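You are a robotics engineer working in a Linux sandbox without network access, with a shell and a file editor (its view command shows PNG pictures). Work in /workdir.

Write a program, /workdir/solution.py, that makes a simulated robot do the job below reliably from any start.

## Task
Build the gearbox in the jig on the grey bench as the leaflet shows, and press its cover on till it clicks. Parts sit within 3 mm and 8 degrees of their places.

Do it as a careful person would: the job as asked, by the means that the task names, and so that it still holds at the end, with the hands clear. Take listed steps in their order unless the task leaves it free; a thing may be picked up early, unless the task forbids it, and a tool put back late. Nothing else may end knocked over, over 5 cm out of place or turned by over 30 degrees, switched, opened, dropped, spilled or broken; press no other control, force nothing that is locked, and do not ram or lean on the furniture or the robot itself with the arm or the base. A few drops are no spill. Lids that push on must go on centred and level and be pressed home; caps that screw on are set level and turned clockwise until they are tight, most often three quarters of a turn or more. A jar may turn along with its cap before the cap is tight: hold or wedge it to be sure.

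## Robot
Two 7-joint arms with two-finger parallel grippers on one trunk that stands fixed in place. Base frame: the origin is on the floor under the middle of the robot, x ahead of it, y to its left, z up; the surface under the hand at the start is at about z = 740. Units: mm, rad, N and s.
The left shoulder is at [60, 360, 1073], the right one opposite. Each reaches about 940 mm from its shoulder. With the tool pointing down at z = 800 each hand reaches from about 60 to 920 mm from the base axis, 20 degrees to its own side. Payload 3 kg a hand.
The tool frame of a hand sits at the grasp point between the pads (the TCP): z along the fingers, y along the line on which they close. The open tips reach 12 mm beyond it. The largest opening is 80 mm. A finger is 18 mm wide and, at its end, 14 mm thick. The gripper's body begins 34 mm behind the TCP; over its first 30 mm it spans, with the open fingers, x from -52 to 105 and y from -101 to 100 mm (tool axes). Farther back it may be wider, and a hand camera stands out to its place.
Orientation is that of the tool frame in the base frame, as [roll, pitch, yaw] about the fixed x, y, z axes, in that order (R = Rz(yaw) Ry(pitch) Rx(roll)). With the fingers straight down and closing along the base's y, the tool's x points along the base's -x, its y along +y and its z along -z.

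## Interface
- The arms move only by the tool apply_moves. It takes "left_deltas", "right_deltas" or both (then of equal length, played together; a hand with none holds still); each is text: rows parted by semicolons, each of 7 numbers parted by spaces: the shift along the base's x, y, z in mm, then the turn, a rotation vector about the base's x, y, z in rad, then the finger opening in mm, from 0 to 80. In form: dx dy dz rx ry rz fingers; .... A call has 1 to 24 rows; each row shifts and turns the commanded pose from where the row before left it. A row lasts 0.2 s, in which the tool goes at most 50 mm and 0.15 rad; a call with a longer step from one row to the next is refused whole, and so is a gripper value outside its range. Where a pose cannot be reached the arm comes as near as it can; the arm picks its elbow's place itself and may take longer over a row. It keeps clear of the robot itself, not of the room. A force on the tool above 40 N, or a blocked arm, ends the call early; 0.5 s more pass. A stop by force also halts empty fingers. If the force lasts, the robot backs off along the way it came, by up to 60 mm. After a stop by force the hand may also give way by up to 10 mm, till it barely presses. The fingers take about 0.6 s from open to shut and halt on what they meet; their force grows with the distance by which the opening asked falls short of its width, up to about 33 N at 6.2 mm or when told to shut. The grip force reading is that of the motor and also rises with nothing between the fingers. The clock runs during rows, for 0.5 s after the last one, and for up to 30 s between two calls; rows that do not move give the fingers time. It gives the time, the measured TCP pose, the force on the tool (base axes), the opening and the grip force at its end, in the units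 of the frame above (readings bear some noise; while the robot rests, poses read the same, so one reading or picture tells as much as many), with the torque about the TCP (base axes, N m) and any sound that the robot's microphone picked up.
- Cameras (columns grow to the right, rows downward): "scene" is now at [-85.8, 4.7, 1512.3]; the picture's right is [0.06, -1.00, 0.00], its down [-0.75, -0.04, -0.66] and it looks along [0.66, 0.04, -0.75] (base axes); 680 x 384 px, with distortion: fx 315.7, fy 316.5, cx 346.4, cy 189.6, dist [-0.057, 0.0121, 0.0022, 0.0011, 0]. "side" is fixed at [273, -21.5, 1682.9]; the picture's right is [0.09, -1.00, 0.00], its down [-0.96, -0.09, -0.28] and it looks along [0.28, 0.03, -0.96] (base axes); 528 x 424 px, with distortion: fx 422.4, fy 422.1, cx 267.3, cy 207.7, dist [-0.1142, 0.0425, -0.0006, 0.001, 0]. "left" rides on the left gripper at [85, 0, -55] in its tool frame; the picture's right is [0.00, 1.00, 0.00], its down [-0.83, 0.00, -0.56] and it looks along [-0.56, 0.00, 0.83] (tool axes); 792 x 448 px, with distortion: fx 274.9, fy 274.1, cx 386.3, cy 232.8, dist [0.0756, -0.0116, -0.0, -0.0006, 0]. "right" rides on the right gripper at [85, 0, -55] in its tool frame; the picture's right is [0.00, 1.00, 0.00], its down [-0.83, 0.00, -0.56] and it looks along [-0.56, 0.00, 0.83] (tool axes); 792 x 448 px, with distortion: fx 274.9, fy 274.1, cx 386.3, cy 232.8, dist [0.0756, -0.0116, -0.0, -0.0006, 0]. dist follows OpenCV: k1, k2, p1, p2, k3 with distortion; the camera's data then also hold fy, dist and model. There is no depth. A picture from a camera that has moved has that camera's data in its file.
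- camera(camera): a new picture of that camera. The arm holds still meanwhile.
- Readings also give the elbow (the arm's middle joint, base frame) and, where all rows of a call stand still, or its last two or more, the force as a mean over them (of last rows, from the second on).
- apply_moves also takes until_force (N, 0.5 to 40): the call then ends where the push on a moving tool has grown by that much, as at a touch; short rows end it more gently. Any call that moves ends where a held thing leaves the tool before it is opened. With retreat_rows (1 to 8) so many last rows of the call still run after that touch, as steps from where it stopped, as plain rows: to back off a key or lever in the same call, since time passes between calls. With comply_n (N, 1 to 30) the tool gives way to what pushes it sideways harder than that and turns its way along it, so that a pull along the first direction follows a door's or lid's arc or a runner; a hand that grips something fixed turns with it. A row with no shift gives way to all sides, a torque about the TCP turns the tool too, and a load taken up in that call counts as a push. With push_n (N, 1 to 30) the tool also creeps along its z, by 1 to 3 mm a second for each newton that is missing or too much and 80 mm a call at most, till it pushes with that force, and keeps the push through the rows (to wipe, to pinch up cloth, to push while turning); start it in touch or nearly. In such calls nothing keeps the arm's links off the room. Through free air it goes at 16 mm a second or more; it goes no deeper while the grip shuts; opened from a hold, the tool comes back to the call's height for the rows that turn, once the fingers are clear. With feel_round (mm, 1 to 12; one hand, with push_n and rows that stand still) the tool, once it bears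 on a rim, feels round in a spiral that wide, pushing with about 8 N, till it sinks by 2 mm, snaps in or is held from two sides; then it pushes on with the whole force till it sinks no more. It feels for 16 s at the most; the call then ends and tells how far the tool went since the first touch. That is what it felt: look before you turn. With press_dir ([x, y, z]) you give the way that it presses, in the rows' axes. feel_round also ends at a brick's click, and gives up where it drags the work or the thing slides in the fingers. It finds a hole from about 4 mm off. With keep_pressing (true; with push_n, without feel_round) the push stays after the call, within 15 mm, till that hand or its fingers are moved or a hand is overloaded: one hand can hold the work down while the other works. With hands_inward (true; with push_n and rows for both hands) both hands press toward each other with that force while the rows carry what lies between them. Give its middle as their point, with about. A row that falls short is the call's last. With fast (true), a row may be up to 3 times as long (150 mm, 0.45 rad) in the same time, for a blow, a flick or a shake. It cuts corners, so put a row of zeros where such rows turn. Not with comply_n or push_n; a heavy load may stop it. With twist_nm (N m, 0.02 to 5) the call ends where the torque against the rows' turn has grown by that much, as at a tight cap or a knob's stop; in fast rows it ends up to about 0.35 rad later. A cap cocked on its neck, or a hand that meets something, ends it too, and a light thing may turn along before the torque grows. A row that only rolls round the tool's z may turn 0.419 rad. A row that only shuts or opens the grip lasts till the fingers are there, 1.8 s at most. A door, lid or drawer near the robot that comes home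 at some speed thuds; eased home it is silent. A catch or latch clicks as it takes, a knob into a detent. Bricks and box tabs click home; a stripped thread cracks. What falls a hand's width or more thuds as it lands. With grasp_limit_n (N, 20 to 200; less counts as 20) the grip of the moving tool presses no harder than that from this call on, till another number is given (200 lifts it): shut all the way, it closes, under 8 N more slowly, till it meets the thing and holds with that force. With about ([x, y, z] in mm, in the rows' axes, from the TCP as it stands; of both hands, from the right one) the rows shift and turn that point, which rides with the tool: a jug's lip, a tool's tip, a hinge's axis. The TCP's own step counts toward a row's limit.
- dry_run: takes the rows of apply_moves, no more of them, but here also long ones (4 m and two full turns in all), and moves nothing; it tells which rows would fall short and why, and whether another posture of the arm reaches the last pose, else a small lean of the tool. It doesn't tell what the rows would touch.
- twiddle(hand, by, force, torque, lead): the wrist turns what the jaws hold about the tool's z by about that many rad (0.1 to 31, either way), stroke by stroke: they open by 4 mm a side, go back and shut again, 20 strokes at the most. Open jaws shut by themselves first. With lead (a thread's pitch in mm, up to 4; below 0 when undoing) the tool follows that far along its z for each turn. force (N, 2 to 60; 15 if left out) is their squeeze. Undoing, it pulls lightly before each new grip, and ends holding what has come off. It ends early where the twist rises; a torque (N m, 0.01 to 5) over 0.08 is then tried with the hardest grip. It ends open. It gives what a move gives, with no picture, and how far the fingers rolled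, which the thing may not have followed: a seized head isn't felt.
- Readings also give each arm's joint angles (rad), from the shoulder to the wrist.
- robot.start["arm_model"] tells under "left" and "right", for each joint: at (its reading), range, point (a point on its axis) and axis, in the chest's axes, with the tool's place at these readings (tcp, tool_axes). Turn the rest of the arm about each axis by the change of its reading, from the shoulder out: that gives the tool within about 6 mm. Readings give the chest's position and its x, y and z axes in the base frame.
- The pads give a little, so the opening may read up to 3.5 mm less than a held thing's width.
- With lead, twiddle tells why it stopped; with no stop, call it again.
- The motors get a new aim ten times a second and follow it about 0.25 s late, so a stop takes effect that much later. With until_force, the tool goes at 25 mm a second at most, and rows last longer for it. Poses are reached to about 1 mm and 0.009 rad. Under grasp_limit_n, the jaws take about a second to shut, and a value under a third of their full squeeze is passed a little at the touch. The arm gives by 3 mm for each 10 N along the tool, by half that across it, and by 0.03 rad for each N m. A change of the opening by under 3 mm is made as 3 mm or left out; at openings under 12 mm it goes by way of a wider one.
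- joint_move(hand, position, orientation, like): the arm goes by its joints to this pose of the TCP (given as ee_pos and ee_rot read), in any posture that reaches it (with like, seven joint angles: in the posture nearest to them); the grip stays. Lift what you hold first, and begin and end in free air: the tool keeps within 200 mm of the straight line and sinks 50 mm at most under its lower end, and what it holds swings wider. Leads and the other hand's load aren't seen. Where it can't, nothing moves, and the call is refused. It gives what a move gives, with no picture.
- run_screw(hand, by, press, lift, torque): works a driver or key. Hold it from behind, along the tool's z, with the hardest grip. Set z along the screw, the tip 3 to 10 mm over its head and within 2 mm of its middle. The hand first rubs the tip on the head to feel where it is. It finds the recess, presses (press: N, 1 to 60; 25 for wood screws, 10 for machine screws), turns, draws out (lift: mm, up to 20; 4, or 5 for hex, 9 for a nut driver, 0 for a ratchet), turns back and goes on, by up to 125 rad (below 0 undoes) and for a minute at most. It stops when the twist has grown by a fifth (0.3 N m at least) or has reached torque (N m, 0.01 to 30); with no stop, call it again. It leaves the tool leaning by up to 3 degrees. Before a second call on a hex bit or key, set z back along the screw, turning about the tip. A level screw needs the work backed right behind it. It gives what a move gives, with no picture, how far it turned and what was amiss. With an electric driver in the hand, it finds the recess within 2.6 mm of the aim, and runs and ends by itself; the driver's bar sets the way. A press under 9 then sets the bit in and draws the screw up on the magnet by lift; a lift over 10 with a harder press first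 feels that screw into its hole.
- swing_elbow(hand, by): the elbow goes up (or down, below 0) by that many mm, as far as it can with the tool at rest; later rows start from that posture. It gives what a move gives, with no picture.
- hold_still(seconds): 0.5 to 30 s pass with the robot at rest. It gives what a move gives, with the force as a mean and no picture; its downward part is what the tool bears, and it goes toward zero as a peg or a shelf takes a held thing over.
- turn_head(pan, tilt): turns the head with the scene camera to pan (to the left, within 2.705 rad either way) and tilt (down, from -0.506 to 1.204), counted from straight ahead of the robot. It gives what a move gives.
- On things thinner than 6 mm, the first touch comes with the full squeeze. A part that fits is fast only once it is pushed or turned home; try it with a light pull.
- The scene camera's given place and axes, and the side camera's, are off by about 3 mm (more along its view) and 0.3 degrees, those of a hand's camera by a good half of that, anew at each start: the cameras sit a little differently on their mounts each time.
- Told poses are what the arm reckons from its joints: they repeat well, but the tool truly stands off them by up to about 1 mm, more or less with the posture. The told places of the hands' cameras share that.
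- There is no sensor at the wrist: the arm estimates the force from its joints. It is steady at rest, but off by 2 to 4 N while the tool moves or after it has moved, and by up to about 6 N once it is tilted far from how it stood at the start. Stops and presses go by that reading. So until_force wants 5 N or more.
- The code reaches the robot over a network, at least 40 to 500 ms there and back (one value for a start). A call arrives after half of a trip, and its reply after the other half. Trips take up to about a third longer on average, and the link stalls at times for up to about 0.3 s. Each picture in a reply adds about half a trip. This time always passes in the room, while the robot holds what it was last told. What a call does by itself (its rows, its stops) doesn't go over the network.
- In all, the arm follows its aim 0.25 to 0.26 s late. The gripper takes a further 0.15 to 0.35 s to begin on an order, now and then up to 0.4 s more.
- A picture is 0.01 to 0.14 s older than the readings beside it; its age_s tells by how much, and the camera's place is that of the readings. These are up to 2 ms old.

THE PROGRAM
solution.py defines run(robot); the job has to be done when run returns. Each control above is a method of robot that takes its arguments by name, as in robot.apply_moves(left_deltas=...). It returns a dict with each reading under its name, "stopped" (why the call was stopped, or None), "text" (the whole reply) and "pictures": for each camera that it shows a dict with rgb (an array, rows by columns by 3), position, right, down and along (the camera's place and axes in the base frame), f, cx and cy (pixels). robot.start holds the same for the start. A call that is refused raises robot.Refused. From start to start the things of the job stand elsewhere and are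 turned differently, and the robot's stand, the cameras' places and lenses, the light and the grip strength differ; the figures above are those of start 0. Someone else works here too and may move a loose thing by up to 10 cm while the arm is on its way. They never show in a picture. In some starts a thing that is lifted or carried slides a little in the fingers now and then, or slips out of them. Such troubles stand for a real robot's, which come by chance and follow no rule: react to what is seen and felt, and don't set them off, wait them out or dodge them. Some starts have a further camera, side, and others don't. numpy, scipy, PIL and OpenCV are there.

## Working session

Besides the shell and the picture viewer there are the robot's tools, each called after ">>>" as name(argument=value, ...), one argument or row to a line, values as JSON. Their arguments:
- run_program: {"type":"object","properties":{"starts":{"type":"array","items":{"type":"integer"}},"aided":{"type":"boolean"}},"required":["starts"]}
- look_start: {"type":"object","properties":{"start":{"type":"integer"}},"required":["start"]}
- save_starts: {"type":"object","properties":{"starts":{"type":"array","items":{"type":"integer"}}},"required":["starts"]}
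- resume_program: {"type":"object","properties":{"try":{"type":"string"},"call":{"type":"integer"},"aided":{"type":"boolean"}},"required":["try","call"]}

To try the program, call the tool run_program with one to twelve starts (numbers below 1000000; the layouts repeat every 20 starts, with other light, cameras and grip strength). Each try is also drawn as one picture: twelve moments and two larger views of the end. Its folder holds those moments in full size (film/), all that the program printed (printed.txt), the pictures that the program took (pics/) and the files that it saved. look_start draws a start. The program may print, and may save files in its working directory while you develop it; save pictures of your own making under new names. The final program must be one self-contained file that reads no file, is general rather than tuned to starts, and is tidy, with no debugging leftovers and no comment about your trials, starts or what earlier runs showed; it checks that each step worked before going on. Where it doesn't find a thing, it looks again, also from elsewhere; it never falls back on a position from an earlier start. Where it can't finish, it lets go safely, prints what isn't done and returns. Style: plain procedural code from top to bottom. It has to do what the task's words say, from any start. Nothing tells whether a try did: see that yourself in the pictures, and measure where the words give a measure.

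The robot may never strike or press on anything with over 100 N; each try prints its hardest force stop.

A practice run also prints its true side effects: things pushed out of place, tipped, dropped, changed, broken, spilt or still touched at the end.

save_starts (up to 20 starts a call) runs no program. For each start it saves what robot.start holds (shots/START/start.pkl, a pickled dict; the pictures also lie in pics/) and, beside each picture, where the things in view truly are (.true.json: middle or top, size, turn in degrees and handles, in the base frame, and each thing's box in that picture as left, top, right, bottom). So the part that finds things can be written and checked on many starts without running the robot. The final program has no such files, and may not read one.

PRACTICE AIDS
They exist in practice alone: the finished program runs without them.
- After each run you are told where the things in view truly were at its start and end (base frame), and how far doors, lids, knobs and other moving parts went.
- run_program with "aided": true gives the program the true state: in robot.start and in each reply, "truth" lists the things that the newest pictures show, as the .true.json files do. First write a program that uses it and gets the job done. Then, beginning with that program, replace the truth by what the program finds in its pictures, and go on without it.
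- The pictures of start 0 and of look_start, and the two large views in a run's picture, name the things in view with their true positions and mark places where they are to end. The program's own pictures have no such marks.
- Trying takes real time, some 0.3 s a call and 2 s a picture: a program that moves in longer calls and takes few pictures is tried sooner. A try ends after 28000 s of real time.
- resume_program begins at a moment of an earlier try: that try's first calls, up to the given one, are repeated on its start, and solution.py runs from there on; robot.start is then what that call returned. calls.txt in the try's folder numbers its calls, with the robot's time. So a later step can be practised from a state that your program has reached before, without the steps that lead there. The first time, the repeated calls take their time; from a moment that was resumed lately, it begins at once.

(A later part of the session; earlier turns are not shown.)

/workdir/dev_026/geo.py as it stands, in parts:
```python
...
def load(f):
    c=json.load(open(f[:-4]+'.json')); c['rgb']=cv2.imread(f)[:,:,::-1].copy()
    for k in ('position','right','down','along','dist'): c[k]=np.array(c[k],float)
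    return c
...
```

```bash
cd /workdir; cat dev/motion.py; cat dev/log.py
```

```text
# ---------------------------------------------------------------- moving

PARKING = {"left": (400, 500, 1000), "right": (330, -600, 950)}


def tool(hand):
    frame = shift(*state["readings"][hand + "_ee_pos"])
    frame[:3, :3] = Rotation.from_euler("xyz", state["readings"][hand + "_ee_rot"]).as_matrix()
    return frame


def opening(hand):
    return state["readings"][hand + "_finger_gap"]


def gaps_of(hand):
    return (round(opening(hand)),) * 2


def push_on(hand):
    return np.linalg.norm(state["readings"][hand + "_wrist_force"])


def holding(hand, width):
    return state["readings"][hand + "_finger_force"] > 5 and max(0.5, width - 3.7) < opening(hand) < width + 1


def upright(x, y, z, yaw=0.0):
    return shift(x, y, z) @ turn("z", yaw) @ DOWN


def steps(start, end, pace):
    """The straight way from start to end in equal steps: their count, and the shift and turn of each."""
    travel = end[:3, 3] - start[:3, 3]
    twist = Rotation.from_matrix(end[:3, :3] @ start[:3, :3].T).as_rotvec()
    count = int(max(1, np.ceil(np.linalg.norm(travel) / pace), np.ceil(np.linalg.norm(twist) / 0.14)))
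    return count, travel / count, twist / count


def deltas(hand, rows):
    return {hand + "_deltas": "; ".join(" ".join("%.5f" % value for value in row) for row in rows)}


def play(hand, rows, **options):
    for first in range(0, len(rows), 24):
        state["readings"] = state["robot"].apply_moves(**deltas(hand, rows[first:first + 24]), **options)
        state["sounds"] += str(state["readings"].get("heard") or "")
        if state["readings"]["stopped"]:
            return False
    return True


def go(hand, *frames, pace=40.0, **options):
    """Moves through the frames in straight lines. Returns whether the hand got there unhindered."""
    rows, start, gap = [], state["aim"][hand], state["gap"][hand]
    if np.any(np.abs(difference(start, tool(hand))) > [1.5] * 3 + [0.015] * 3):
        start = tool(hand)
    for frame in frames:
        count, travel, twist = steps(start, frame, pace)
        rows += [[*travel, *twist, gap]] * count + [[0] * 6 + [gap]]
        start = frame
    arrived = play(hand, rows, **options) and np.all(np.abs(difference(start, tool(hand))) < [4] * 3 + [0.04] * 3)
    state["aim"][hand] = start if arrived else tool(hand)
    return arrived


def grip(hand, gap):
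    state["gap"][hand] = gap
    play(hand, [[0] * 6 + [gap]] * 2)
    return opening(hand)


def settle(hand, held, goal, within):
    """Brings held (a frame in the tool's axes) to goal, to within so many mm along the goal's axes.

    The joints move in small steps, so slightly different aims are tried till one lands well.
    """
    bias = np.zeros(6)
    for attempt in range(40):
        dither = state["random"].uniform(-1, 1, 6) * [0.2, 0.2, 0.2, 0.005, 0.005, 0.005] * (attempt > 0)
        if not go(hand, nudged(goal, bias + dither) @ inverse(held), pace=8) or push_on(hand) > 10:
            return False
        error = difference(goal, tool(hand) @ held)
        if np.all(np.abs(error[:3]) <= np.array(within) * (1 + attempt / np.array([25, 25, 10]))):
            return True
        bias = np.clip(bias - error / (attempt + 3), *np.outer([-1, 1], [1.5, 1.5, 0.7] + [0.015] * 3))
    return False


def swing(hand, start, end):
    """Frames on the way from start to end, such that the wrist turns within its range and a leaning tool is righted."""
    first, last = wrist_angle(hand, start), wrist_angle(hand, end)
    wanted = [start[2, 2] > -0.87, abs(last - first) > 120, abs(last - first) > 120, end[2, 2] > -0.87]
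    frames = []
    for share in np.linspace(0, 1, 4)[wanted]:
        frame = shift(*(start[:3, 3] + share * (end[:3, 3] - start[:3, 3]))) @ DOWN
        frames.append(frame @ turn("z", wrist_angle(hand, frame) - first - share * (last - first)))
    return frames + [end]


def way_room(hand, frames, pieces):
    """The least room that the hand has on its way through the frames."""
    least, start = 5.0, tool(hand)
    for frame in frames:
        count, travel, twist = steps(start, frame, 20)
        for k in range(1, count + 1):
            between = spin(k * twist) @ start
            between[:3, 3] = start[:3, 3] + k * travel
            least = min(least, room(between, gaps_of(hand), pieces))
        start = frame
    return least


def travel(hand, goal, without=None):
    """Goes to goal over the things on the bench, drawing back from tall ones where it has to."""
    start, pieces, ways = tool(hand), obstacles(without), []
    for back, height in ((0, 810), (0, 840), (50, 840), (100, 860), (170, 880)):
        up, over = (shift(z=max(0.0, height - frame[2, 3])) @ frame for frame in (start, goal))
        frames = [up, shift(-back) @ up] + swing(hand, shift(-back) @ up, shift(-back) @ over) + [over, goal]
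        frames = [frame for frame, last in zip(frames, [start] + frames) if np.abs(frame - last).max() > 1e-6]
        ways.append((way_room(hand, frames, pieces), frames))
        if ways[-1][0] >= min(5.0, room(goal, gaps_of(hand), pieces)) - 0.5:
            break
    least, frames = max(ways, key=lambda way: way[0])
    return least > -2 and go(hand, *frames)


def in_reach(hand, goal):
    rows, start = [], tool(hand)
    for frame in swing(hand, start, shift(z=50) @ goal) + [goal]:
        count, travel, twist = steps(start, frame, 40)
        rows.append([*count * travel, *count * twist, state["gap"][hand]])
        start = frame
    return "short" not in state["robot"].dry_run(**deltas(hand, rows))["text"]


def park(hand):
    return travel(hand, upright(*PARKING[hand]))


def use(hand):
    """Clears the work area of the other hand."""
    state["hand"] = hand
    for other, place in PARKING.items():
        if other != hand and np.linalg.norm(tool(other)[:3, 3] - place) > 10:
            park(other)


# ---------------------------------------------------------------- looking

def take_picture(camera):
    return state["robot"].camera(camera=camera)["pictures"][camera]


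def look(hand):
    return make_view(take_picture(hand), tool(hand) @ state["mount"][hand], placed(fingers(opening(hand)), tool(hand)))


def look_from_head(pan, tilt):
    state["readings"] = state["robot"].turn_head(pan=pan, tilt=tilt)
    picture = take_picture("scene")
    camera = shift(*picture["position"])
    camera[:3, :3] = np.transpose([picture["right"], picture["down"], picture["along"]])
    return make_view(picture, camera)


def calibrate(hand):
    shots = []
    for gap in (25, 80):
        grip(hand, gap)
        shots.append((take_picture(hand), opening(hand)))
    state["mount"][hand], share = fit_mount(shots)
    return share


def survey(x, offset):
    """Pictures of the whole work area from both hands."""
    views = []
    for hand, side in (("left", 1), ("right", -1)):
        use(hand)
        grip(hand, 80)
        for frame in [shift(x, side * (y + offset), 890) @ turn("y", 15) @ DOWN for y in (400, 280, 160, 40)] + [
                upright(x - 40, side * 130, 900)]:
            if travel(hand, frame):
                views.append(look(hand))
    return views


def viewpoints(hand, spot, yaw):
    """Three poses from which the hand sees the spot closely, turned as nearly to yaw as there is room for."""
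    pieces = obstacles()
    choices = sorted((abs(twist) / 30 + back / 20 + rise / 15, twist, back, rise)
                     for twist in range(-150, 181, 30) for back in (0, 25, 50) for rise in (0, 25))
    for _, twist, back, rise in choices:
        place = shift(*spot[:2], max(spot[2], BENCH + 12) + 35 + rise) @ turn("z", yaw + twist)
        frames = [place @ shift(x - back, y) @ DOWN for x, y in ((0, -40), (0, 40), (15, 0), (40, 0), (65, 0))]
        usable = list(takewhile(lambda frame: strain(hand, frame) < 1 and room(frame, (80, 80), pieces) > 3, frames))
        if len(usable) > 2:
            return usable[:2] + usable[-1:]
    return []


def look_round(hand, spot, yaw):
    use(hand)
    grip(hand, 80)
    return [look(hand) for frame in viewpoints(hand, spot, yaw) if travel(hand, frame)]


# DEBUG
import pickle, time
np.set_printoptions(precision=1, suppress=True, linewidth=170)
LOG, TR, KEEP = [], {}, []
NAMES = {'motor': 'pinion motor', 'crown gear': 'yellow crown gear', 'spur gear': 'blue spur gear', 'cam gear': 'green cam gear', 'plunger': 'white plunger', 'lever': 'black lever', 'cover': 'labelled cover', 'housing': 'open housing'}
CALLS = [0]
def log(*a):
    with open('log.txt', 'a') as f: print('%4d %4.0f' % (CALLS[0], state['readings']['t']), *a, file=f)
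def dd(a, b):
    d = difference(a, b); d[3:] *= 57.3; return d
def take_picture(camera):
    r = state["robot"].camera(camera=camera)
    for t in r.get('truth', []): TR[t['name']] = t
    return r["pictures"][camera]
def tr(name, F=None):
    t = TR.get(NAMES[name])
    if not t: return ''
    return 'T%s y%d t%d' % (np.array(t['centre']) - middle_of(name, F) if F is not None else np.array(t['centre']), t['yaw'], t['tilt'])
def keep(tag, views, name, frame, **k):
    with open('keep.pkl', 'ab') as f:
        pickle.dump(dict(tag=tag, views=[dict(v, maps={}, rgb=cv2.imencode('.png', v['rgb'])[1]) for v in views], name=name, frame=frame, housing=state['housing'], parts=dict(state['parts']), truth=dict(TR), call=CALLS[0], **k), f)
def descr(F):
    return '%s y%d p%d r%d' % (F[:3, 3], (yaw_of(F) + 180) % 360 - 180, np.degrees(np.arcsin(F[2, 0])), np.degrees(np.arcsin(F[2, 1])))
def note(name, hand, views, found, guess):
    F, s = max(found, key=lambda r: r[1])
    e = dd(state['housing'] @ SEATS[name], F)
    log('look', name, hand, ['%.2f' % r[1] for r in found], 'SEAT %s' % e if np.linalg.norm(e[:3]) < 15 else 'at %s moved %s' % (F[:3, 3], dd(guess, F)), tr(name, F), 'H', state['housing'][:3, 3])
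    keep('look', views, name, F, guess=guess)
def note_hand(name, hand, view, frame, seen, share):
    sight = unit(middle_of(name, frame) - view["camera"][:3, 3]); d = middle_of(name, seen) - middle_of(name, frame)
    r = view['camera'][:3, 0]; extra = ''
    H = state['housing']
    if np.linalg.norm(frame[:2, 3] - H[:2, 3]) < 45 and name != 'cover':
        around = placed(JIG, H) + placed(MODELS[name], frame) + [p for n, f in state['parts'].items() for p in placed(MODELS[n], f)]
        H2, s2 = fit(HOUSING, H, [view], (2, 2, .01, .01, .01, 1), around=around, spacing=1)
        extra = 'Hagain %s %.2f' % (dd(H @ shift(SEATS[name][0, 3]), H2 @ shift(SEATS[name][0, 3]))[[0, 1, 5]], s2)
    log('   hand', np.array([d @ r, d @ np.cross(sight, r), d @ sight]), dd(frame, seen)[3:], '%.2f' % share, 'gap', opening(hand), tr(name, frame), extra)
    keep('hand', [view], name, frame, tool=tool(hand), seen=seen)
def note_plan(name, p):
    if p is None: log('NO PLAN', name)
    else: log('plan', name, p['hand'], 'seat' if p['seats'] else 'RELAY', 'c%.1f' % p['cost'], p['gaps'], 'take', descr(p['take']), 'put', descr(p['put']), 'drop %.1f' % (p['put'] @ inverse(p['held']) - state['housing'] @ SEATS[name])[2, 3])
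def note_press(hand, force):
    log('press', force, '%.1f' % (tool(hand)[2, 3] - state['housing'][2, 3] - TIP), state['readings'].get('heard'), state['readings'][hand + '_wrist_force'])
class Spy:
    def __init__(self, robot): self.robot = robot; self.start = robot.start; self.Refused = robot.Refused
    def __getattr__(self, key):
        def call(**k):
            r = getattr(self.robot, key)(**k); CALLS[0] += 1
            if r.get('stopped') or r.get('heard'): log('!!', key, {a: b for a, b in k.items() if 'deltas' not in a}, r.get('stopped'), r.get('heard'))
            return r
        return call
def wrap(name, show=lambda r: not r):
    f = globals()[name]
    def g(*a, **k):
        r = f(*a, **k)
        if show(r): log('..', name, [x for x in a if isinstance(x, (str, int))], r if np.isscalar(r) or r is None else '')
        return r
    globals()[name] = g
for n in ('travel', 'settle', 'in_reach', 'look_at', 'fit_housing'): wrap(n)
wrap('take', lambda r: r is None); wrap('search', lambda r: True); wrap('nudge', lambda r: True); wrap('calibrate', lambda r: True)
_ready = get_ready
def get_ready():
    r = _ready()
    t = TR.get('gearbox leaflet')
    if t:
        L = shift(*t['centre'][:2], 740) @ turn('z', t['yaw'] + 90) @ shift(-96.5)
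        log('leaflet', [carry(inverse(L), p['corners'][[0, 3]])[:, :2].ravel() for p in state['leaflets']])
    log('ready', [n for n in MODELS if n not in state['parts'] or NAMES[n] in TR and np.linalg.norm(np.array(TR[NAMES[n]]['centre']) - middle_of(n, state['parts'][n])) > 5], len(state['clutter']))
    return r
_run = run
def run(robot):
    t0 = time.time()
    _run(Spy(robot))
    log('end', round(time.time() - t0))
```

```bash
cd /workdir; cat dev/task.py
```

```text
# ---------------------------------------------------------------- knowing where things are

SURVEYS = ((560, 0), (630, 45), (490, -30))


def middle_of(name, frame):
    corners = corners_of(MODELS[name])
    return carry(frame, (corners.min(axis=0) + corners.max(axis=0)) / 2)


def yaw_of(frame):
    """The turn of a tool pose about the upright, as upright() counts it."""
    return heading(frame[:3, 1]) - 90


def housing_yaw(hand):
    """The turn at which the hand works along the housing."""
    along = heading(state["housing"][:3, 0])
    return min(along, along + 180, key=lambda yaw: abs(wrist_angle(hand, upright(*state["housing"][:3, 3], yaw))))


def candidates(name, views):
    """The poses at which a survey may show the part, best first, leaving out what is known to be something else."""
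    others = state["leaflets"] + [piece for piece in known_things(name) if piece["colour"] not in ("tan", "black")]
    found = find_part(name, views, WORK_MIDDLE, WORK_REACH, known_things(name))
    return [frame for frame, share in found if share > 0.3 and distances(middle_of(name, frame), others) > 2]


def get_ready():
    """Calibrates the hands' cameras and finds the leaflets, the jig and the parts."""
    for hand, side in (("left", 1), ("right", -1)):
        go(hand, upright(400, side * 420, 1000))
    for hand, side in (("left", 1), ("right", -1)):
        for y in (420, 340, 480):
            if go(hand, upright(400, side * y, 850)) and calibrate(hand) > 0.4:
                break
        park(hand)
    head_view = look_from_head(-0.15, 0.8)
    state["bench"] = bench_from(find_bench_edge(head_view))
    for x, offset in SURVEYS:
        views = survey(x, offset)
        state["leaflets"] = [piece for frame in find_leaflets(head_view, views) for piece in placed(LEAFLET, frame @ shift(-3))]
        housing, share = find_kit(views)
        if share > 0.2:
            break
    else:
        return False
    state.update(jig=housing, housing=housing)
    for name in reversed(MODELS):
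        for frame in candidates(name, views)[:1]:
            state["parts"][name] = frame
    state["clutter"] = find_clutter(views, obstacles())
    return True


def in_housing(name):
    return name in state["parts"] and distances(
        middle_of(name, state["parts"][name]), placed(HOUSING, state["housing"])) < 12


def fit_housing(hand, views):
    """Notes where this hand sees the open housing. The parts in it keep their places in it."""
    before = state["housing"]
    around = placed(JIG, before) + [piece for name, frame in state["parts"].items() for piece in placed(MODELS[name], frame)]
    frame, share = fit(HOUSING, before, views, (3, 3, 3, 0.05, 0.05, 1), around=around, spacing=1)
    if share < 0.4 or np.any(np.abs(difference(state["jig"], frame)[:3]) > (6, 6, 3)):
        return False
    for name in list(filter(in_housing, MODELS)):
        state["parts"][name] = frame @ inverse(before) @ state["parts"][name]
    state.update(housing=frame, measured_by=hand)
    return True


def measure_housing(name, hand):
    """Measures the housing, which has some play in the jig, with the hand that is to put the part into it."""
    if state["measured_by"] != hand:
        views = look_round(hand, (state["housing"] @ SEATS[name])[:3, 3], housing_yaw(hand))
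        if len(views) > 1:
            fit_housing(hand, views)


def look_at(name, hand, yaw):
    """Looks closely where the part is thought to be. Notes its pose, or forgets it if the part isn't there."""
    model = MODELS[name]
    for _ in range(3):
        views = look_round(hand, middle_of(name, state["parts"][name]), yaw)
        if len(views) < 2:
            break
        if in_housing(name) and not in_housing("cover"):
            fit_housing(hand, views)
        guess, known = state["parts"][name], known_things(name)
        spot = middle_of(name, guess)
        tilt = 0.3 if lies_flat(name, spot, known) else 4
        frame = fit(model, guess, views, (3, 3, 3, 2 * tilt, 2 * tilt, 8), (6, 4, 2.5), known)[0]
        frame, share = fit(model, frame, views, (2, 2, 2, tilt, tilt, 4), (3, 2, 2), known, 0.4)
        found = [(levelled(name, frame), share + 0.05)]
        if share < 0.8:
            reach = np.ptp(corners_of(model), axis=0).max() / 2 + 40
            found += find_part(name, views, spot[:2], (reach, reach), known)
        frame, share = max(found, key=lambda result: result[1] - np.linalg.norm(middle_of(name, result[0]) - spot) / 400)
        note(name, hand, views, found, guess)
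        if share < (0.42 if name == "motor" else 0.52):
            break
        state["parts"][name] = frame
        state["clutter"] = [piece for piece in state["clutter"] if distances(middle_of(name, frame), [piece]) > 0]
        if np.linalg.norm(middle_of(name, frame) - spot) < 15:
            return True
    del state["parts"][name]
    return False


def nearer_hand(frame):
    return "left" if frame[1, 3] > 0 else "right"


def search(name):
    """Looks for the part all over the bench."""
    for x, offset in SURVEYS:
        for frame in candidates(name, survey(x, offset))[:3]:
            state["parts"][name] = frame
            if look_at(name, nearer_hand(frame), 0):
                return True
    return False


def seated(name):
    """Whether the part was last seen, or put, well within the tolerance of its seat."""
    error = difference(state["housing"] @ SEATS[name], state["parts"][name])
    turned = np.degrees(np.linalg.norm(error[3:] * [0.5 if name == "plunger" else 1, 1, 1]))
    return np.linalg.norm(error[:3]) < (3 if name == "cover" else 2) and turned < 5.5


# ---------------------------------------------------------------- handling the parts

def reachable_plan(name, preferred):
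    for _ in range(8):
        plan = choose(name, preferred, not (name == "cover" and in_housing(name)))
        if plan is None:
            break
        use(plan["hand"])
        short = [plan[key] for key in ("take", "put") if not in_reach(plan["hand"], plan[key])]
        if not short:
            return plan
        state["doubts"] += [(plan["hand"], frame, np.inf) for frame in short]
    return None


def in_hand(name, hand, held):
    """How far the part is seen from where it should be before the hand (mm), and how well it is seen."""
    frame = tool(hand) @ held
    view, known = look(hand), known_things(name)
    seen, share = fit(MODELS[name], frame, [view], (1.5, 0.3, 1.5, 2, 3, 1), around=known, spacing=0.4)
    note_hand(name, hand, view, frame, seen, share)
    if len(outline(MODELS[name], frame, view, known, 1)[0]) < TELLING_OUTLINE:
        return 0.0, 1.0
    sight = unit(middle_of(name, frame) - view["camera"][:3, 3])
    return np.linalg.norm(np.cross(middle_of(name, seen) - middle_of(name, frame), sight)), share


def take(name, plan):
    """Grips and lifts the part. Returns its frame in the tool's axes, or None if the hand is empty."""
    hand, (width, wide) = plan["hand"], plan["gaps"]
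    hover = plan["take"] @ shift(z=-16)
    grip(hand, wide)
    if not travel(hand, hover):
        return None
    off, share = in_hand(name, hand, inverse(tool(hand)) @ state["parts"][name])
    if share < 0.2 or off > 2:
        return None
    if not (go(hand, plan["take"], until_force=10) and settle(hand, np.eye(4), plan["take"], (0.4, 0.4, 0.3))):
        go(hand, hover, pace=8)
        return None
    grip(hand, max(0.0, width - (4 if name in ("motor", "cover") else 3)))
    miss = difference(plan["take"], tool(hand))
    held = shift(-miss[0], 0, -miss[2]) @ inverse(plan["held"])
    in_hand(name, hand, held)
    if holding(hand, width):
        go(hand, shift(z=18) @ tool(hand), pace=6)
    if holding(hand, width):
        return held
    let_go(hand, wide)
    return None


def let_go(hand, gap):
    grip(hand, gap)
    go(hand, shift(z=18) @ tool(hand), pace=8)


def put(name, plan, held):
    """Carries the part to its place, lowers it and lets go. Where the way is barred, it goes back to where it lay."""
    hand, (width, wide) = plan["hand"], plan["gaps"]
    goal = plan["put"] @ inverse(plan["held"])
    lowered = goal @ inverse(held)
    if travel(hand, shift(z=12) @ lowered, name):
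        in_hand(name, hand, held)
        if go(hand, lowered, until_force=8) and plan["seats"]:
            settle(hand, held, goal, (0.25, 0.4, 0.5) if name == "motor" else (0.4, 0.25, 0.5))
            if name == "cover":
                go(hand, shift(z=-6) @ tool(hand), until_force=5)
    elif holding(hand, width) and travel(hand, shift(z=12) @ plan["take"], name):
        go(hand, plan["take"], until_force=5)
    frame = tool(hand) @ held
    if plan["seats"] and np.linalg.norm(frame[:3, 3] - goal[:3, 3]) < 8:
        frame = state["housing"] @ SEATS[name]
    state["parts"][name] = shift(z=min(0.0, RIM - frame[2, 3])) @ frame
    let_go(hand, wide)


def nudge(name):
    """Pushes a part that can't be gripped toward the open. Returns whether there was a way to try."""
    stroke = choose_nudge(name)
    if stroke is None:
        return False
    hand, start, end = stroke
    state["doubts"].append((hand, start, 5))
    use(hand)
    grip(hand, 0)
    if travel(hand, shift(z=15) @ start) and go(hand, start, until_force=6):
        go(hand, end, until_force=6)
        state["parts"][name] = shift(*(tool(hand) - start)[:3, 3] / 2) @ state["parts"][name]
    go(hand, shift(z=20) @ tool(hand), pace=8)
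    return True


def bring(name, done):
    """Moves the part toward its seat, by way of a free spot where need be, till a close look finds that done."""
    hand = state["hand"]
    for _ in range(14):
        if name not in state["parts"] and not search(name):
            return False
        plan = None if done(name) else reachable_plan(name, hand)
        if plan:
            hand = plan["hand"]
            if plan["seats"] and not in_housing(name):
                measure_housing(name, hand)
        elif not in_housing(name):
            hand = nearer_hand(state["parts"][name])
        if not look_at(name, hand, yaw_of(plan["take"]) if plan else housing_yaw(hand)):
            continue
        if done(name):
            state["measured_by"] = None
            return True
        plan = reachable_plan(name, hand)
        note_plan(name, plan)
        if plan is None:
            if nudge(name):
                continue
            return False
        if plan["hand"] == hand and (state["measured_by"] == hand or not plan["seats"]):
            state["doubts"].append((hand, plan["take"], 1.5))
            held = take(name, plan)
            if held is not None:
                put(name, plan, held)
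        hand = plan["hand"]
    return False


def clicked():
    return "snap" in state["sounds"] or "click" in state["sounds"]


def press_cover():
    """Presses the middle of the cover with the shut fingers. Returns whether it was heard to snap home."""
    hand = state["hand"]
    above = upright(*carry(state["parts"]["cover"], (-3, 0, TIP + 16)), housing_yaw(hand))
    grip(hand, 0)
    if not travel(hand, above):
        return False
    state["sounds"] = ""
    go(hand, shift(z=-12) @ above, until_force=5)
    note_press(hand, 5)
    for force in (15, 25, 30):
        if not clicked():
            play(hand, [[0] * 7] * 6, push_n=force)
            note_press(hand, force)
    go(hand, shift(z=20) @ above)
    return clicked()


def build():
    """Does the job. Returns what is left undone, if anything."""
    if not get_ready():
        return "the jig was not found"
    inner = [name for name in MODELS if name != "cover"]
    for names in (inner + list(MODELS), MODELS, MODELS):
        for name in names:
            if not bring(name, seated):
                return "the %s is not in its place" % name
        if press_cover():
            return None
        if not bring("cover", lambda name: not in_housing(name)):
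            break
    return "the cover has not clicked"


def run(robot):
    state.clear()
    state.update(robot=robot, readings=robot.start, gap={"left": 80.0, "right": 80.0}, mount={}, parts={}, leaflets=[],
                 bench=bench_from(100), clutter=[], doubts=[], measured_by=None, hand="left", sounds="", random=np.random.default_rng(0))
    state["aim"] = {hand: tool(hand) for hand in SHOULDERS}
    undone = build()
    for hand in SHOULDERS:
        park(hand)
    print("Not finished: " + undone + "." if undone else "The gearbox is built and its cover has clicked.")
```

```bash
cd /workdir; ls runs | tail -12; for s in 40 44; do echo == $s; tail -n +4 runs/029_start$s/log.txt | grep -v "   hand" | sed 's/ H \[.*//; s/; the commanded pose.*//' | cut -c1-200 | head -70; done; cat /tmp/ed.py; cat dev/data.py dev/viz.py; cat /tmp/k.py /tmp/p.py
```

```text
026_start21
026_start24
026_start25
026_start26
026_start28
027_start6
028_start5
028_start6
029_start40
029_start41
029_start44
029_start48
== 40
  39   60 ready [] 3
  55  118 look motor right ['0.36'] at [469.1 146.5 747.4] moved [ 0.  -0.3  0.2  0.  -0.8 -0.3] T[50.4  8.4  0.6] y17 t0
  55  118 .. look_at ['motor', 'right'] False
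  56  123 .. travel ['right'] False
  70  145 .. travel ['right'] False
  71  146 .. travel ['right'] False
  72  148 .. travel ['right'] False
  73  149 .. travel ['right'] False
  74  150 .. travel ['right'] False
  75  154 .. travel ['right'] False
  82  166 look motor left ['0.82', '0.76'] at [519.9 155.  747.3] moved [0.4 0.2 0.8 0.2 0.5 0.3] T[-0.4 -0.2  0.7] y17 t0
  82  166 .. search ['motor'] True
  84  174 .. in_reach ['right'] False
  85  174 .. in_reach ['right'] False
  86  176 .. travel ['right'] False
  89  178 .. travel ['right'] False
  97  192 .. travel ['right'] False
 104  205 look motor left ['0.66', '0.61'] at [519.6 154.5 747.8] moved [-0.4 -0.4  0.5 -0.1  0.1 -0.5] T[-0.1  0.3  0.2] y17 t0
 105  210 .. travel ['right'] False
 107  210 plan motor left seat c1.0 (20, 26) take [517.8 153.9 758.2] y16 p0 r0 put [615.1  19.9 773.2] y-90 p0 r0 drop 6.0
 116  224 !! apply_moves {} stopped in row 18 (left hand): the held thing left the tool
 116  229 .. travel ['left', 'motor'] False
 119  234 .. travel ['right'] False
 126  244 look motor left ['0.92'] SEAT [  4.7   0.    5.6   3.9 -23.2   0.4] T[-0.1  0.1  0.1] y-90 t24
 127  246 .. travel ['right'] False
 129  246 plan motor left seat c12.0 (20, 26) take [614.3  11.9 775.3] y-88 p-11 r3 put [615.1  11.7 775. ] y-90 p12 r0 drop 6.5
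 148  277 .. travel ['right'] False
 155  288 look motor left ['0.85', '0.79'] SEAT [ 0.4  0.7 -0.5 -1.1  0.4  0.4] T[-0.2  0.5  0.3] y-90 t0
 156  296 .. travel ['right'] False
 159  298 .. travel ['right'] False
 167  311 .. travel ['right'] False
 174  323 look crown gear left ['1.04'] at [730.1  85.6 745.2] moved [ 0.9  0.7 -0.2 -1.5 -0.5 -1.3] T[-0.1 -0.6 -0.2] y-7 t22
 175  325 .. travel ['right'] False
 177  325 plan crown gear left seat c0.9 (2.2, 8.2) take [728.5  84.5 762. ] y-7 p-11 r21 put [619.9  -4.8 778.1] y-89 p0 r0 drop 4.0
 202  366 .. travel ['right'] False
 209  377 look crown gear left ['0.89'] SEAT [ 0.1  0.2  0.6 -1.2 -0.1 -0.5] T[ 0.1  0.  -0.6] y-90 t22
 210  379 .. travel ['right'] False
 213  381 .. travel ['right'] False
 221  393 .. travel ['right'] False
 228  405 look spur gear left ['1.02'] at [574.7 197.1 760.2] moved [-0.3  0.1  0.1  0.5 -0.  -0.6] T[ 0.3 -0.1 -0.2] y-90 t0
 229  407 .. travel ['right'] False
 231  407 plan spur gear left seat c6.3 (2.3, 8.3) take [571.  192.6 775.7] y-90 p0 r0 put [611.4 -16.  777.5] y-89 p0 r0 drop 4.0
 254  444 .. travel ['right'] False
 261  454 look spur gear left ['0.89'] SEAT [ 0.2 -0.1  0.3  0.  -0.2 -0.6] T[ 0.3  0.5 -0.2] y-90 t22
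 262  457 .. travel ['right'] False
 265  459 .. travel ['right'] False
 273  472 .. travel ['right'] False
 280  484 look cam gear left ['0.93'] at [574.8 112.9 760.1] moved [-0.1  0.4 -0.3 -1.2  0.   0.2] T[ 0.2  0.1 -0.1] y-90 t0
 281  486 .. travel ['right'] False
 283  486 plan cam gear left seat c6.9 (11.7, 17.7) take [566.5 112.9 770.9] y0 p0 r0 put [606.5 -19.9 776.1] y0 p0 r0 drop 7.5
 300  514 .. travel ['right'] False
 307  527 look cam gear left ['0.89'] SEAT [ 0.2  0.1  0.4  1.4 -0.1 -0.3] T[ 0.3  0.1 -0.2] y-90 t22
 308  530 .. travel ['right'] False
 311  532 .. travel ['right'] False
 319  544 .. travel ['right'] False
 325  556 .. travel ['left'] False
 325  556 look plunger left ['0.87'] at [ 574.7 -159.8  757. ] moved [ 0.6  0.5 -1.8  3.1 -2.9  1.9] T[ 0.3 -0.2  0. ] y90 t0
 326  557 .. travel ['right'] False
 328  557 plan plunger left seat c1.8 (7.5, 13.5) take [ 575.1 -157.6  768.9] y-90 p0 r-2 put [615.1 -54.4 773.8] y-89 p0 r0 drop 7.5
 349  591 .. travel ['right'] False
 356  601 look plunger left ['0.91'] SEAT [ 0.1  0.3  0.7 -0.1 -0.4 -0.5] T[ 0.4  0.5 -0.8] y90 t0
 358  608 .. in_reach ['right'] False
 359  608 .. in_reach ['right'] False
 360  608 .. in_reach ['right'] False
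 361  608 .. in_reach ['right'] False
 362  608 .. in_reach ['right'] False
 363  608 .. in_reach ['right'] False
 364  608 .. in_reach ['right'] False
 365  608 .. in_reach ['right'] False
 366  608 .. in_reach ['right'] False
== 44
  39   46 ready [] 3
  57  103 look motor left ['0.66', '0.61'] at [583.3  64.4 747.5] moved [ 0.8  0.1 -0.6 -0.  -0.5  0.2] T[-0.6 -0.9  0.5] y60 t0
  59  103 plan motor left seat c4.6 (20, 26) take [582.3  62.6 757.9] y60 p0 r0 put [664.7  70.  773.5] y-89 p0 r0 drop 6.0
 104  163 look motor left ['0.80', '0.75'] SEAT [ 0.3 -0.5 -0.4 -0.5  0.3 -0.4] T[0.6 0.2 0. ] y-90 t0
 113  180 look crown gear left ['1.02'] at [ 548.8 -114.   744.8] moved [ 0.4  0.6  0.5 -0.1 -0.1 -0.2] T[0.2 0.  0.2] y71 t26
 115  180 plan crown gear left RELAY c17.0 (13.8, 19.8) take [ 543.8 -112.9  757.1] y166 p2 r0 put [559.3  30.  756.8] y0 p24 r0 drop -11.0
 153  232 look crown gear left ['0.97'] at [546.7  31.  745. ] moved [-0.7 -2.5 -2.4 21.7  0.2  0.8] T[ 0.3 -0.   0. ] y-95 t26
 155  232 plan crown gear left seat c0.3 (2.2, 8.2) take [545.5  29.  761.8] y-89 p0 r21 put [670.3  45.9 778.1] y-89 p0 r0 drop 4.0
 182  266 look crown gear left ['0.81', '0.75'] SEAT [ 0.5 -0.9  0.9 -2.7  0.1 -0.4] T[ 0.7 -0.1 -0.9] y-90 t52
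 198  290 look spur gear left ['0.93'] at [624.4 247.4 761. ] moved [-0.7 -0.9  0.4  0.2  0.1  1.6] T[ 0.6 -0.4 -1. ] y-90 t0
 200  290 plan spur gear left seat c9.4 (2.3, 8.3) take [620.2 242.8 776.4] y-88 p0 r2 put [661.8  34.5 778.2] y-89 p0 r0 drop 4.5
 214  307 .. take ['spur gear'] None
 223  316 look spur gear left ['0.11', '0.90'] at [600.2 284.7 743.3] moved [-37.8 -24.1 -16.7 -20.2  -3.2  23.5] T[0.8 0.3 0.7] y-69 t22
 230  328 look spur gear left ['0.95'] at [600.3 285.1 743.9] moved [-0.3  0.1  0.7  2.7 -0.2  0.6] T[ 0.7 -0.1  0.1] y-69 t22
 232  328 plan spur gear left seat c1.1 (2.3, 8.3) take [602.8 281.2 759.4] y-64 p0 r-15 put [661.8  34.5 778.2] y-89 p0 r0 drop 5.0
 254  358 look spur gear left ['0.87'] SEAT [ 0.7 -0.4 -0.4 -2.   0.1 -0.8] T[0.4 0.7 0.3] y-90 t22
 270  377 look cam gear left ['0.89'] at [624.9 163.1 759.9] moved [-0.4  0.4 -0.7  0.5  0.   0.2] T[ 0.1 -0.1  0.1] y-90 t0
 272  377 plan cam gear left seat c6.3 (11.7, 17.7) take [616.4 163.  770.5] y0 p0 r0 put [656.7  30.2 775.5] y0 p0 r0 drop 7.0
 317  432 look cam gear left ['0.78', '0.75'] SEAT [ 0.5 -0.6  0.6  0.4  0.2  0. ] T[ 0.5  0.1 -0.5] y-90 t22
 328  455 look plunger right ['0.75'] at [ 624.9 -109.7  756.7] moved [  0.2  -0.1   0.1 -13.2   5.8   7. ] T[ 0.1 -0.3  0.3] y90 t0
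 330  455 plan plunger right RELAY c24.9 (30, 36) take [ 634.8 -109.8  764.2] y178 p-23 r0 put [542.5  30.  776.8] y179 p65 r0 drop 12.7
 367  506 look plunger right ['0.45', '0.91'] at [551.1  28.8 743.8] moved [  0.   -1.7 -16.2 -81.1   0.7  -0.9] T[-0.1  0.2  0.2] y89 t84
 374  521 look plunger right ['0.97'] at [551.1  28.7 744. ] moved [-0.1 -0.2  0.  -2.1  0.3  0.3] T[-0.1  0.3  0. ] y89 t84
 376  521 plan plunger right RELAY c30.1 (30, 36) take [552.4  28.7 756.4] y-1 p-23 r0 put [560.3  24.  755.8] y-30 p43 r0 drop -2.1
 400  557 look plunger right ['0.26', '0.92'] at [555.8  27.8 743.8] moved [-0.1 -4.8 -9.8 97.9 -1.3 -2. ] T[0.2 0.2 0.2] y58 t84
 402  557 plan plunger right RELAY c30.0 (30, 36) take [553.5  29.2 756. ] y147 p-16 r0 put [537.6  30.  768.2] y179 p57 r0 drop 13.3
 437  613 look plunger right ['0.06', '0.96'] at [527.9  28.4 743.7] moved [ -0.8  19.2 -19.   77.8   2.    1.8] T[ 0.1 -0.4  0.3] y92 t84
 444  628 look plunger right ['0.97'] at [527.9  28.6 743.8] moved [ 0.2  0.1 -0.  -3.5 -0.1 -0.2] T[ 0.1 -0.6  0.2] y92 t84
 446  628 plan plunger right RELAY c30.0 (30, 36) take [525.1  28.5 755.9] y-177 p-16 r0 put [537.6  30.  768.2] y179 p57 r0 drop 13.3
 469  662 look plunger right ['0.16', '0.93'] at [540.7  30.2 743.7] moved [  0.6   6.1 -17.3 -96.9   5.9  -6. ] T[ 0.3 -0.2  0.3] y83 t84
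 476  677 look plunger right ['0.97'] at [540.7  30.2 743.9] moved [-0.1 -0.2 -0.   7.4 -0.1  0.7] T[ 0.3 -0.2  0.1] y83 t84
 478  677 plan plunger right RELAY c31.3 (30, 36) take [542.2  30.1 756.2] y-7 p-21 r0 put [560.3  24.  755.8] y-30 p43 r0 drop -2.1
 502  714 look plunger right ['0.13', '0.93'] at [559.1  23.7 743.9] moved [ -0.7  -7.2 -11.2  97.7  -1.4  -3.4] T[-0.1  0.3  0.1] y56 t84
 504  714 plan plunger right RELAY c31.5 (30, 36) take [556.8  25.3 756. ] y146 p-15 r0 put [537.6  30.  768.2] y179 p57 r0 drop 13.3
 531  760 look plunger right ['0.06', '0.95'] at [528.7  28.5 744.1] moved [ -1.4  19.5 -18.8  75.    3.    2.9] T[ 0.3  0.5 -0.1] y93 t84
 538  775 look plunger right ['0.93'] at [529.1  29.1 743.8] moved [ 0.6 -0.3  0.4 -1.4 -0.3 -0.1] T[-0.1 -0.1  0.2] y93 t84
 541  781 plan plunger left RELAY c31.2 (30, 36) take [526.2  29.  755.9] y-176 p-15 r0 put [537.6  30.  768.2] y179 p57 r0 drop 13.3
 551  795 look plunger left ['0.84'] at [527.9  29.3 743.5] moved [ 0.3 -0.1 -1.1  6.7  2.3 -2. ] T[ 1.1 -0.3  0.5] y93 t84
 553  795 plan plunger left RELAY c42.2 (30, 36) take [533.5  30.3 754.6] y-174 p1 r2 put [542.5  30.  776.8] y179 p66 r0 drop 12.7
 567  811 !! apply_moves {} stopped in row 16 (left hand): the force on the tool passed its limit at 40 N (the readings are from after the stop)
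 567  815 .. travel ['left', 'plunger'] False
 569  819 !! apply_moves {'until_force': 5} stopped in row 2 (left hand): the force on the tool changed by as much as was asked
 578  834 look plunger left ['0.88'] at [528.7  29.5 743.9] moved [ -0.6   1.5  -0.2 -14.6  -2.9   3.1] T[0.3 0.5 0.1] y93 t84
 580  834 plan plunger left RELAY c27.6 (30, 36) take [525.5  29.2 755.9] y-177 p-13 r0 put [537.6  30.  766. ] y179 p55 r0 drop 10.6
 611  878 look plunger left ['0.10', '0.88'] at [533.7  28.3 744. ] moved [ -1.7  14.4 -17.  175.3   8.5   0.5] T[ 0.3  0.7 -0. ] y96 t180
 618  893 look plunger left ['0.97'] at [533.6  28.3 743.9] moved [ 0.1 -0.1  0.1 -1.5  0.  -0.1] T[0.4 0.7 0.1] y96 t180
 620  893 plan plunger left RELAY c84.3 (30, 36) take [534.7  28.3 756.3] y5 p33 r0 put [352.7  30.  755.2] y0 p-54 r0 drop -0.2
 649  941 look plunger left ['0.51'] at [365.7  30.2 748.2] moved [-0.7 -5.5  0.7  0.4 -3.5 -0.1] T[-0.7 -0.2 -4.2] y86 t117
 649  941 .. look_at ['plunger', 'left'] False
 729 1059 look plunger left ['0.98'] at [365.   30.1 743.8] moved [ 0.4 -4.9 -0.6 14.4  0.9 -3.8] T[ 0.  -0.1  0.2] y86 t117
 729 1059 .. search ['plunger'] True
 739 1074 look plunger left ['0.87'] at [364.7  30.7 743.4] moved [ 0.6 -0.4 -0.2  7.2 -0.6 -1.6] T[ 0.3 -0.7  0.6] y86 t117
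 741 1074 plan plunger left RELAY c68.1 (30, 36) take [370.2  30.5 754.6] y176 p2 r0 put [549.7  20.  756.7] y-179 p29 r0 drop -9.6
 764 1109 look plunger left ['0.98'] at [548.3  19.7 743.7] moved [-0.5 -1.2 -1.2 -5.2 -0.8 -0.5] T[-0.3  0.3  0.3] y89 t84
 766 1109 plan plunger left RELAY c33.1 (30, 36) take [544.9  19.8 755.7] y179 p-13 r0 put [537.6  20.  766. ] y-179 p56 r0 drop 11.0
 799 1157 look plunger left ['0.20', '0.85'] at [539.5  20.1 743.9] moved [  -0.4    5.5  -18.4 -104.5    3.1   -4.4] T[ 0.5 -0.1  0.1] y86 t84
 806 1173 look plunger left ['0.87'] at [539.5  20.3 744. ] moved [ 0.2 -0.1 -0.  11.7 -0.9 -0.1] T[ 0.5 -0.3  0. ] y86 t84
 808 1173 plan plunger left RELAY c27.4 (30, 36) take [540.8  20.1 756.3] y-3 p-22 r0 put [550.    7.8 759.1] y-89 p49 r0 drop 2.8
 840 1220 end 966
def sub(path, old, new, count=1):
    path = '/workdir/dev/' + path
    s = open(path).read()
    assert old in s, (path, old[:60])
    open(path, 'w').write(s.replace(old, new, count))
def between(path, start, end, new):
    path = '/workdir/dev/' + path
    s = open(path).read()
    i = s.index(start); j = s.index(end, i)
    open(path, 'w').write(s[:i] + new + s[j:])
import sys; sys.path.insert(0,'/workdir/dev')
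import pickle, numpy as np
from viz import *
def load(s):
    V,T,S,M=pickle.load(open(f'/workdir/survey/{s}.pkl','rb'))
    cam=np.eye(4); cam[:3,:3]=np.array([S['right'],S['down'],S['along']]).T; cam[:3,3]=S['position']
    return V,T,make_view(S,cam)
NAMES={'motor':'pinion motor','crown gear':'yellow crown gear','spur gear':'blue spur gear','cam gear':'green cam gear','plunger':'white plunger','lever':'black lever','cover':'labelled cover','housing':'open housing'}
def tframe(T,name):
    t=T[NAMES[name]]; F = shift(*t['centre']) @ turn('z', t['yaw'])
    if 'crown' in name: F = F @ turn('x', 20.5 if t['tilt']>10 else t['tilt'])
    if 'lever' in name: F = F @ (turn('y', t['tilt']) if t['tilt']<80 else turn('x',90)) @ shift(-5, 0, .75)
    if 'cover' in name: F = F @ turn('x',t['tilt']) @ shift(0, 0, -4.5)
    if 'housing' in name: F = F @ shift(0, 0, 6)
    return F
def load2(s): return pickle.load(open(f'/workdir/survey2/{s}.pkl','rb'))
def dd(a,b):
    d=difference(a,b); d[3:]*=57.3; return d
def leaf(T):
    t=T['gearbox leaflet']; return shift(*t['centre'][:2],740)@turn('z',t['yaw']+90)@shift(-96.5)
def kept(run):
    out=[]
    with open(f'/workdir/runs/{run}/keep.pkl','rb') as f:
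        while True:
            try: k=pickle.load(f)
            except EOFError: break
            for v in k['views']: v['rgb']=cv2.imdecode(v['rgb'],1)
            k['run']=run; out.append(k)
    return out
def known_of(k):
    p=placed(KIT+WALLS,k['housing'])
    for n,f in k['parts'].items():
        if n!=k['name']: p+=placed(MODELS[n],f)
    return p
import sys; sys.path.insert(0,'/workdir/dev')
import numpy as np, cv2
import core
from core import *
np.set_printoptions(precision=2, suppress=True, linewidth=170)
def zoom(view, target, w, h, s, marks=(), gamma=.75, right=None):
    """Virtual view centred on target with s px/mm; marks = list of (points, rgb)."""
    t=np.asarray(target,float); eye=view['camera'][:3,3]; d=t-eye; n=unit(d)
    r=unit(np.cross(n,[0,0,1.])) if right is None else unit(np.asarray(right,float)-n*(n@np.asarray(right,float)))
    dn=np.cross(n,r)
    U,V=np.meshgrid((np.arange(int(w*s))+.5)/s-w/2,(np.arange(int(h*s))+.5)/s-h/2)
    im=sample(view['rgb'],project(view,t+U[...,None]*r+V[...,None]*dn))
    im=(255*(im/255.)**gamma).astype(np.uint8)
    for P,c in marks:
        if len(P)==0: continue
        Q=np.asarray(P)-eye; Q=Q*(d@d)/(Q@d)[:,None]-d
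        for a,b in zip((Q@r+w/2)*s-.5,(Q@dn+h/2)*s-.5):
            if 0<=a<im.shape[1]-1 and 0<=b<im.shape[0]-1: im[int(round(b)),int(round(a))]=c
    return im
def over(view, model, frame, w, h, s, around=(), target=None, **k):
    P=outline(model,frame,view,around,2.5/s)[0]
    return zoom(view, frame[:3,3] if target is None else target, w,h,s,[(P,(0,255,255))],**k)
def flat(view, frame, w, h, s, gamma=.75):
    U,V=np.meshgrid((np.arange(int(w*s))+.5)/s-w/2,h/2-(np.arange(int(h*s))+.5)/s)
    im=sample(view['rgb'],project(view,carry(frame,np.stack([U,V,0*U],-1))))
    return (255*(im/255.)**gamma).astype(np.uint8)
def sheet(ims,cols,out='/tmp/a.png',labels=None):
    H=max(i.shape[0] for i in ims); W=max(i.shape[1] for i in ims)
    ims=[np.ascontiguousarray(np.pad(i,((0,H-i.shape[0]),(0,W-i.shape[1]),(0,0)))[:,:,::-1]) for i in ims]
    if labels:
        for i,l in zip(ims,labels): cv2.putText(i,str(l),(3,14),0,0.45,(0,255,255),1)
    while len(ims)%cols: ims.append(ims[0]*0)
    cv2.imwrite(out,np.vstack([np.hstack(ims[i:i+cols]) for i in range(0,len(ims),cols)]))
import sys; sys.path.insert(0,'/workdir/dev')
from data import *
ims=[];lab=[]
for a in sys.argv[1:]:
    run,calls=a.split(':'); K=kept(run)
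    for c in calls.split(','):
        seat=c.endswith('s'); c=int(c.rstrip('s'))
        for k in K:
            if k['call']==c:
                n=k['name']; F=k['housing']@SEATS[n] if seat else k['frame']; e=140 if n=='cover' else 50
                for v in k['views']:
                    ims.append(over(v,MODELS[n],F,e,e*.8,300/e,around=known_of(k),right=v['camera'][:3,0])); lab.append(f'{c} {n}')
sheet(ims,5 if len(ims)%3 else 3 if len(ims)<10 else 6,labels=lab)
import sys; sys.path.insert(0,'/workdir/dev')
from data import *
import time
exec(open('/workdir/dev/find.py').read())
exec(open('/workdir/dev/plan.py').read())
import os
def poses(s):
    f=f'/tmp/poses{s}.pkl'
    if not os.path.exists(f):
        V,T,S,C=load2(s); H=tframe(T,'housing'); P={}
        for n in MODELS:
            c=np.array(T[NAMES[n]]['centre'])
            r=find_part(n,C[n],c[:2],(75,75) if n=='cover' else (35,35),placed(KIT+WALLS,H))
            P[n]=r[0][0] if r[0][1]>.46 else tframe(T,n)
            if r[0][1]<.55: print('low',s,n,r[0][1])
        pickle.dump((H,leaf(T),P),open(f,'wb'))
    return pickle.load(open(f,'rb'))
def descr(F): 
    return 'yaw %d tilt %d/%d'%(heading(F[:3,1])-90,np.degrees(np.arcsin(F[2,0])),np.degrees(np.arcsin(F[2,1])))
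if __name__=='__main__':
  for s in map(int,sys.argv[1:]):
    H,L,P=poses(s)
    state['housing']=H
    state['bench']=bench_from(H[0,3]-368); state['doubts']=[]; state['clutter']=[]; state['leaflets']=placed(LEAFLET,L@shift(-3))+placed([block('',(315,900),(-120,135),(-20,16))],H)
    state['parts']={n:levelled(n,f) for n,f in P.items()}
    out=[]; t0=time.time()
    for n in MODELS:
        p=choose(n,None,True)
        if p is None: out.append(f'\n    {n}: NONE')
        elif not p['seats'] or p['cost']>9: out.append(f"\n    {n}: {'seat' if p['seats'] else 'RELAY'} {p['cost']:.1f} {p['hand']} w{p['gaps']} take {descr(p['take'])} room {room(p['take'],p['gaps'],obstacles(n)):.1f} strain {strain(p['hand'],p['take']):.2f} put {p['put'][:3,3].round()} {descr(p['put'])}")
        state['parts'][n]=H@SEATS[n]
    print(s,round(time.time()-t0,1),''.join(out),flush=True)
```

View /workdir/start0/pics/000_scene.png

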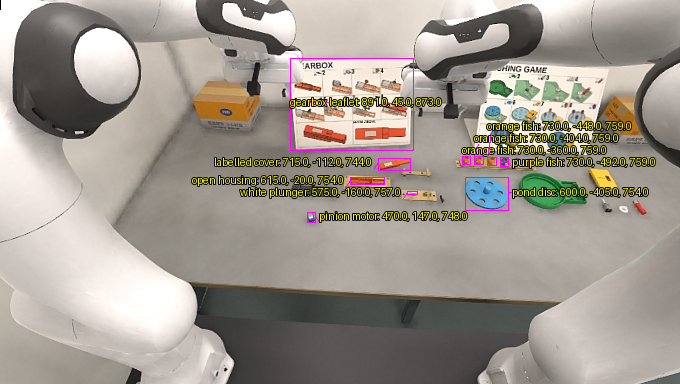

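```bash
cd /workdir; ls runs/029_start40; sed -n 40,76p runs/029_start40/calls.txt | cut -c1-420; cat runs/029_start40/printed.txt; python - <<'E'
import pickle
s=pickle.load(open('shots/0/start.pkl','rb'))
print(s.keys())
for h in ('left','right'):
    m=s['arm_model'][h]
    print(h, m if not isinstance(m,dict) else {k:v for k,v in m.items()})
E
```

```text
calls.txt
film
film.png
keep.pkl
log.txt
pics
printed.txt
solution.py
40 91.7 s dry_run
41 92.3 s dry_run
42 93.7 s apply_moves
43 97.7 s apply_moves
44 98.2 s camera
45 101.1 s apply_moves
46 101.6 s camera
47 104.2 s apply_moves
48 104.7 s camera
49 106.4 s apply_moves
50 111.2 s apply_moves
51 111.7 s camera
52 114.3 s apply_moves
53 114.8 s camera
54 117.5 s apply_moves
55 118.0 s camera
56 122.7 s apply_moves
57 124.1 s apply_moves
58 126.7 s apply_moves
59 127.2 s camera
60 129.2 s apply_moves
61 129.8 s camera
62 132.7 s apply_moves
63 133.1 s camera
64 135.2 s apply_moves
65 135.6 s camera
66 138.4 s apply_moves
67 139.0 s camera
68 142.6 s apply_moves
69 143.9 s apply_moves
70 145.1 s apply_moves
71 146.4 s apply_moves
72 147.6 s apply_moves
73 148.7 s apply_moves
74 149.9 s apply_moves
75 154.5 s apply_moves
76 155.9 s apply_moves
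Not finished: the lever is not in its place.
dict_keys(['stopped', 'text', 't', 'left_ee_pos', 'left_ee_rot', 'left_wrist_force', 'left_moment', 'left_finger_gap', 'left_finger_force', 'left_joint angles', 'left_elbow', 'right_ee_pos', 'right_ee_rot', 'right_wrist_force', 'right_moment', 'right_finger_gap', 'right_finger_force', 'right_joint angles', 'right_elbow', 'chest position', 'chest axes', 'head pan, tilt', 'pictures', 'arm_model'])
left {'at': [0.07697, 0.15673, 0.09634, 1.90904, -0.01728, 1.07687, 0.18012], 'range': [[-2.86234, 2.86234], [-1.72788, 1.72788], [-2.86234, 2.86234], [0.10472, 3.03687], [-2.86234, 2.86234], [-0.57596, 3.12414], [-3.64774, 2.07694]], 'point': [[60.0, 360.0, 0.0], [60.0, 360.0, 0.0], [109.2, 356.2, 312.1], [189.5, 342.0, 299.3], [560.8, 275.8, 189.8], [560.8, 275.8, 189.8], [647.3, 260.0, 82.7]], 'axis': [[0.0, 0.0, -1.0], [0.0769, 0.997, 0.0], [-0.1557, 0.012, -0.9877], [0.1714, 0.9851, -0.015], [-0.8661, 0.1579, 0.4743], [0.1794, 0.9838, 0.0002], [0.0003, -0.0002, 1.0]], 'slides': [False, False, False, False, False, False, False], 'tcp': [647.3, 260.0, -17.3], 'tool_axes': [[-1.0, 0.0003, 0.0003], [0.0003, 1.0, 0.0002], [-0.0003, 0.0002, -1.0]]}
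right {'at': [0.24208, 0.04485, 0.0829, 2.06926, -0.00384, 1.02852, 0.3269], 'range': [[-2.86234, 2.86234], [-1.72788, 1.72788], [-2.86234, 2.86234], [0.10472, 3.03687], [-2.86234, 2.86234], [-0.57596, 3.12414], [-3.64774, 2.07694]], 'point': [[60.0, -360.0, 0.0], [60.0, -360.0, 0.0], [73.7, -356.6, 315.7], [151.8, -330.3, 312.0], [503.7, -211.3, 184.2], [503.7, -211.3, 184.2], [586.9, -183.1, 77.2]], 'axis': [[0.0, 0.0, 1.0], [-0.2397, 0.9709, 0.0], [0.0434, 0.0107, 0.999], [-0.3191, 0.9477, 0.0037], [0.8108, 0.275, -0.5167], [-0.3209, 0.9471, 0.0005], [-0.0009, 0.0002, -1.0]], 'slides': [False, False, False, False, False, False, False], 'tcp': [586.8, -183.1, -22.8], 'tool_axes': [[-1.0, 0.0001, 0.0009], [0.0001, 1.0, 0.0002], [-0.0009, 0.0002, -1.0]]}
```

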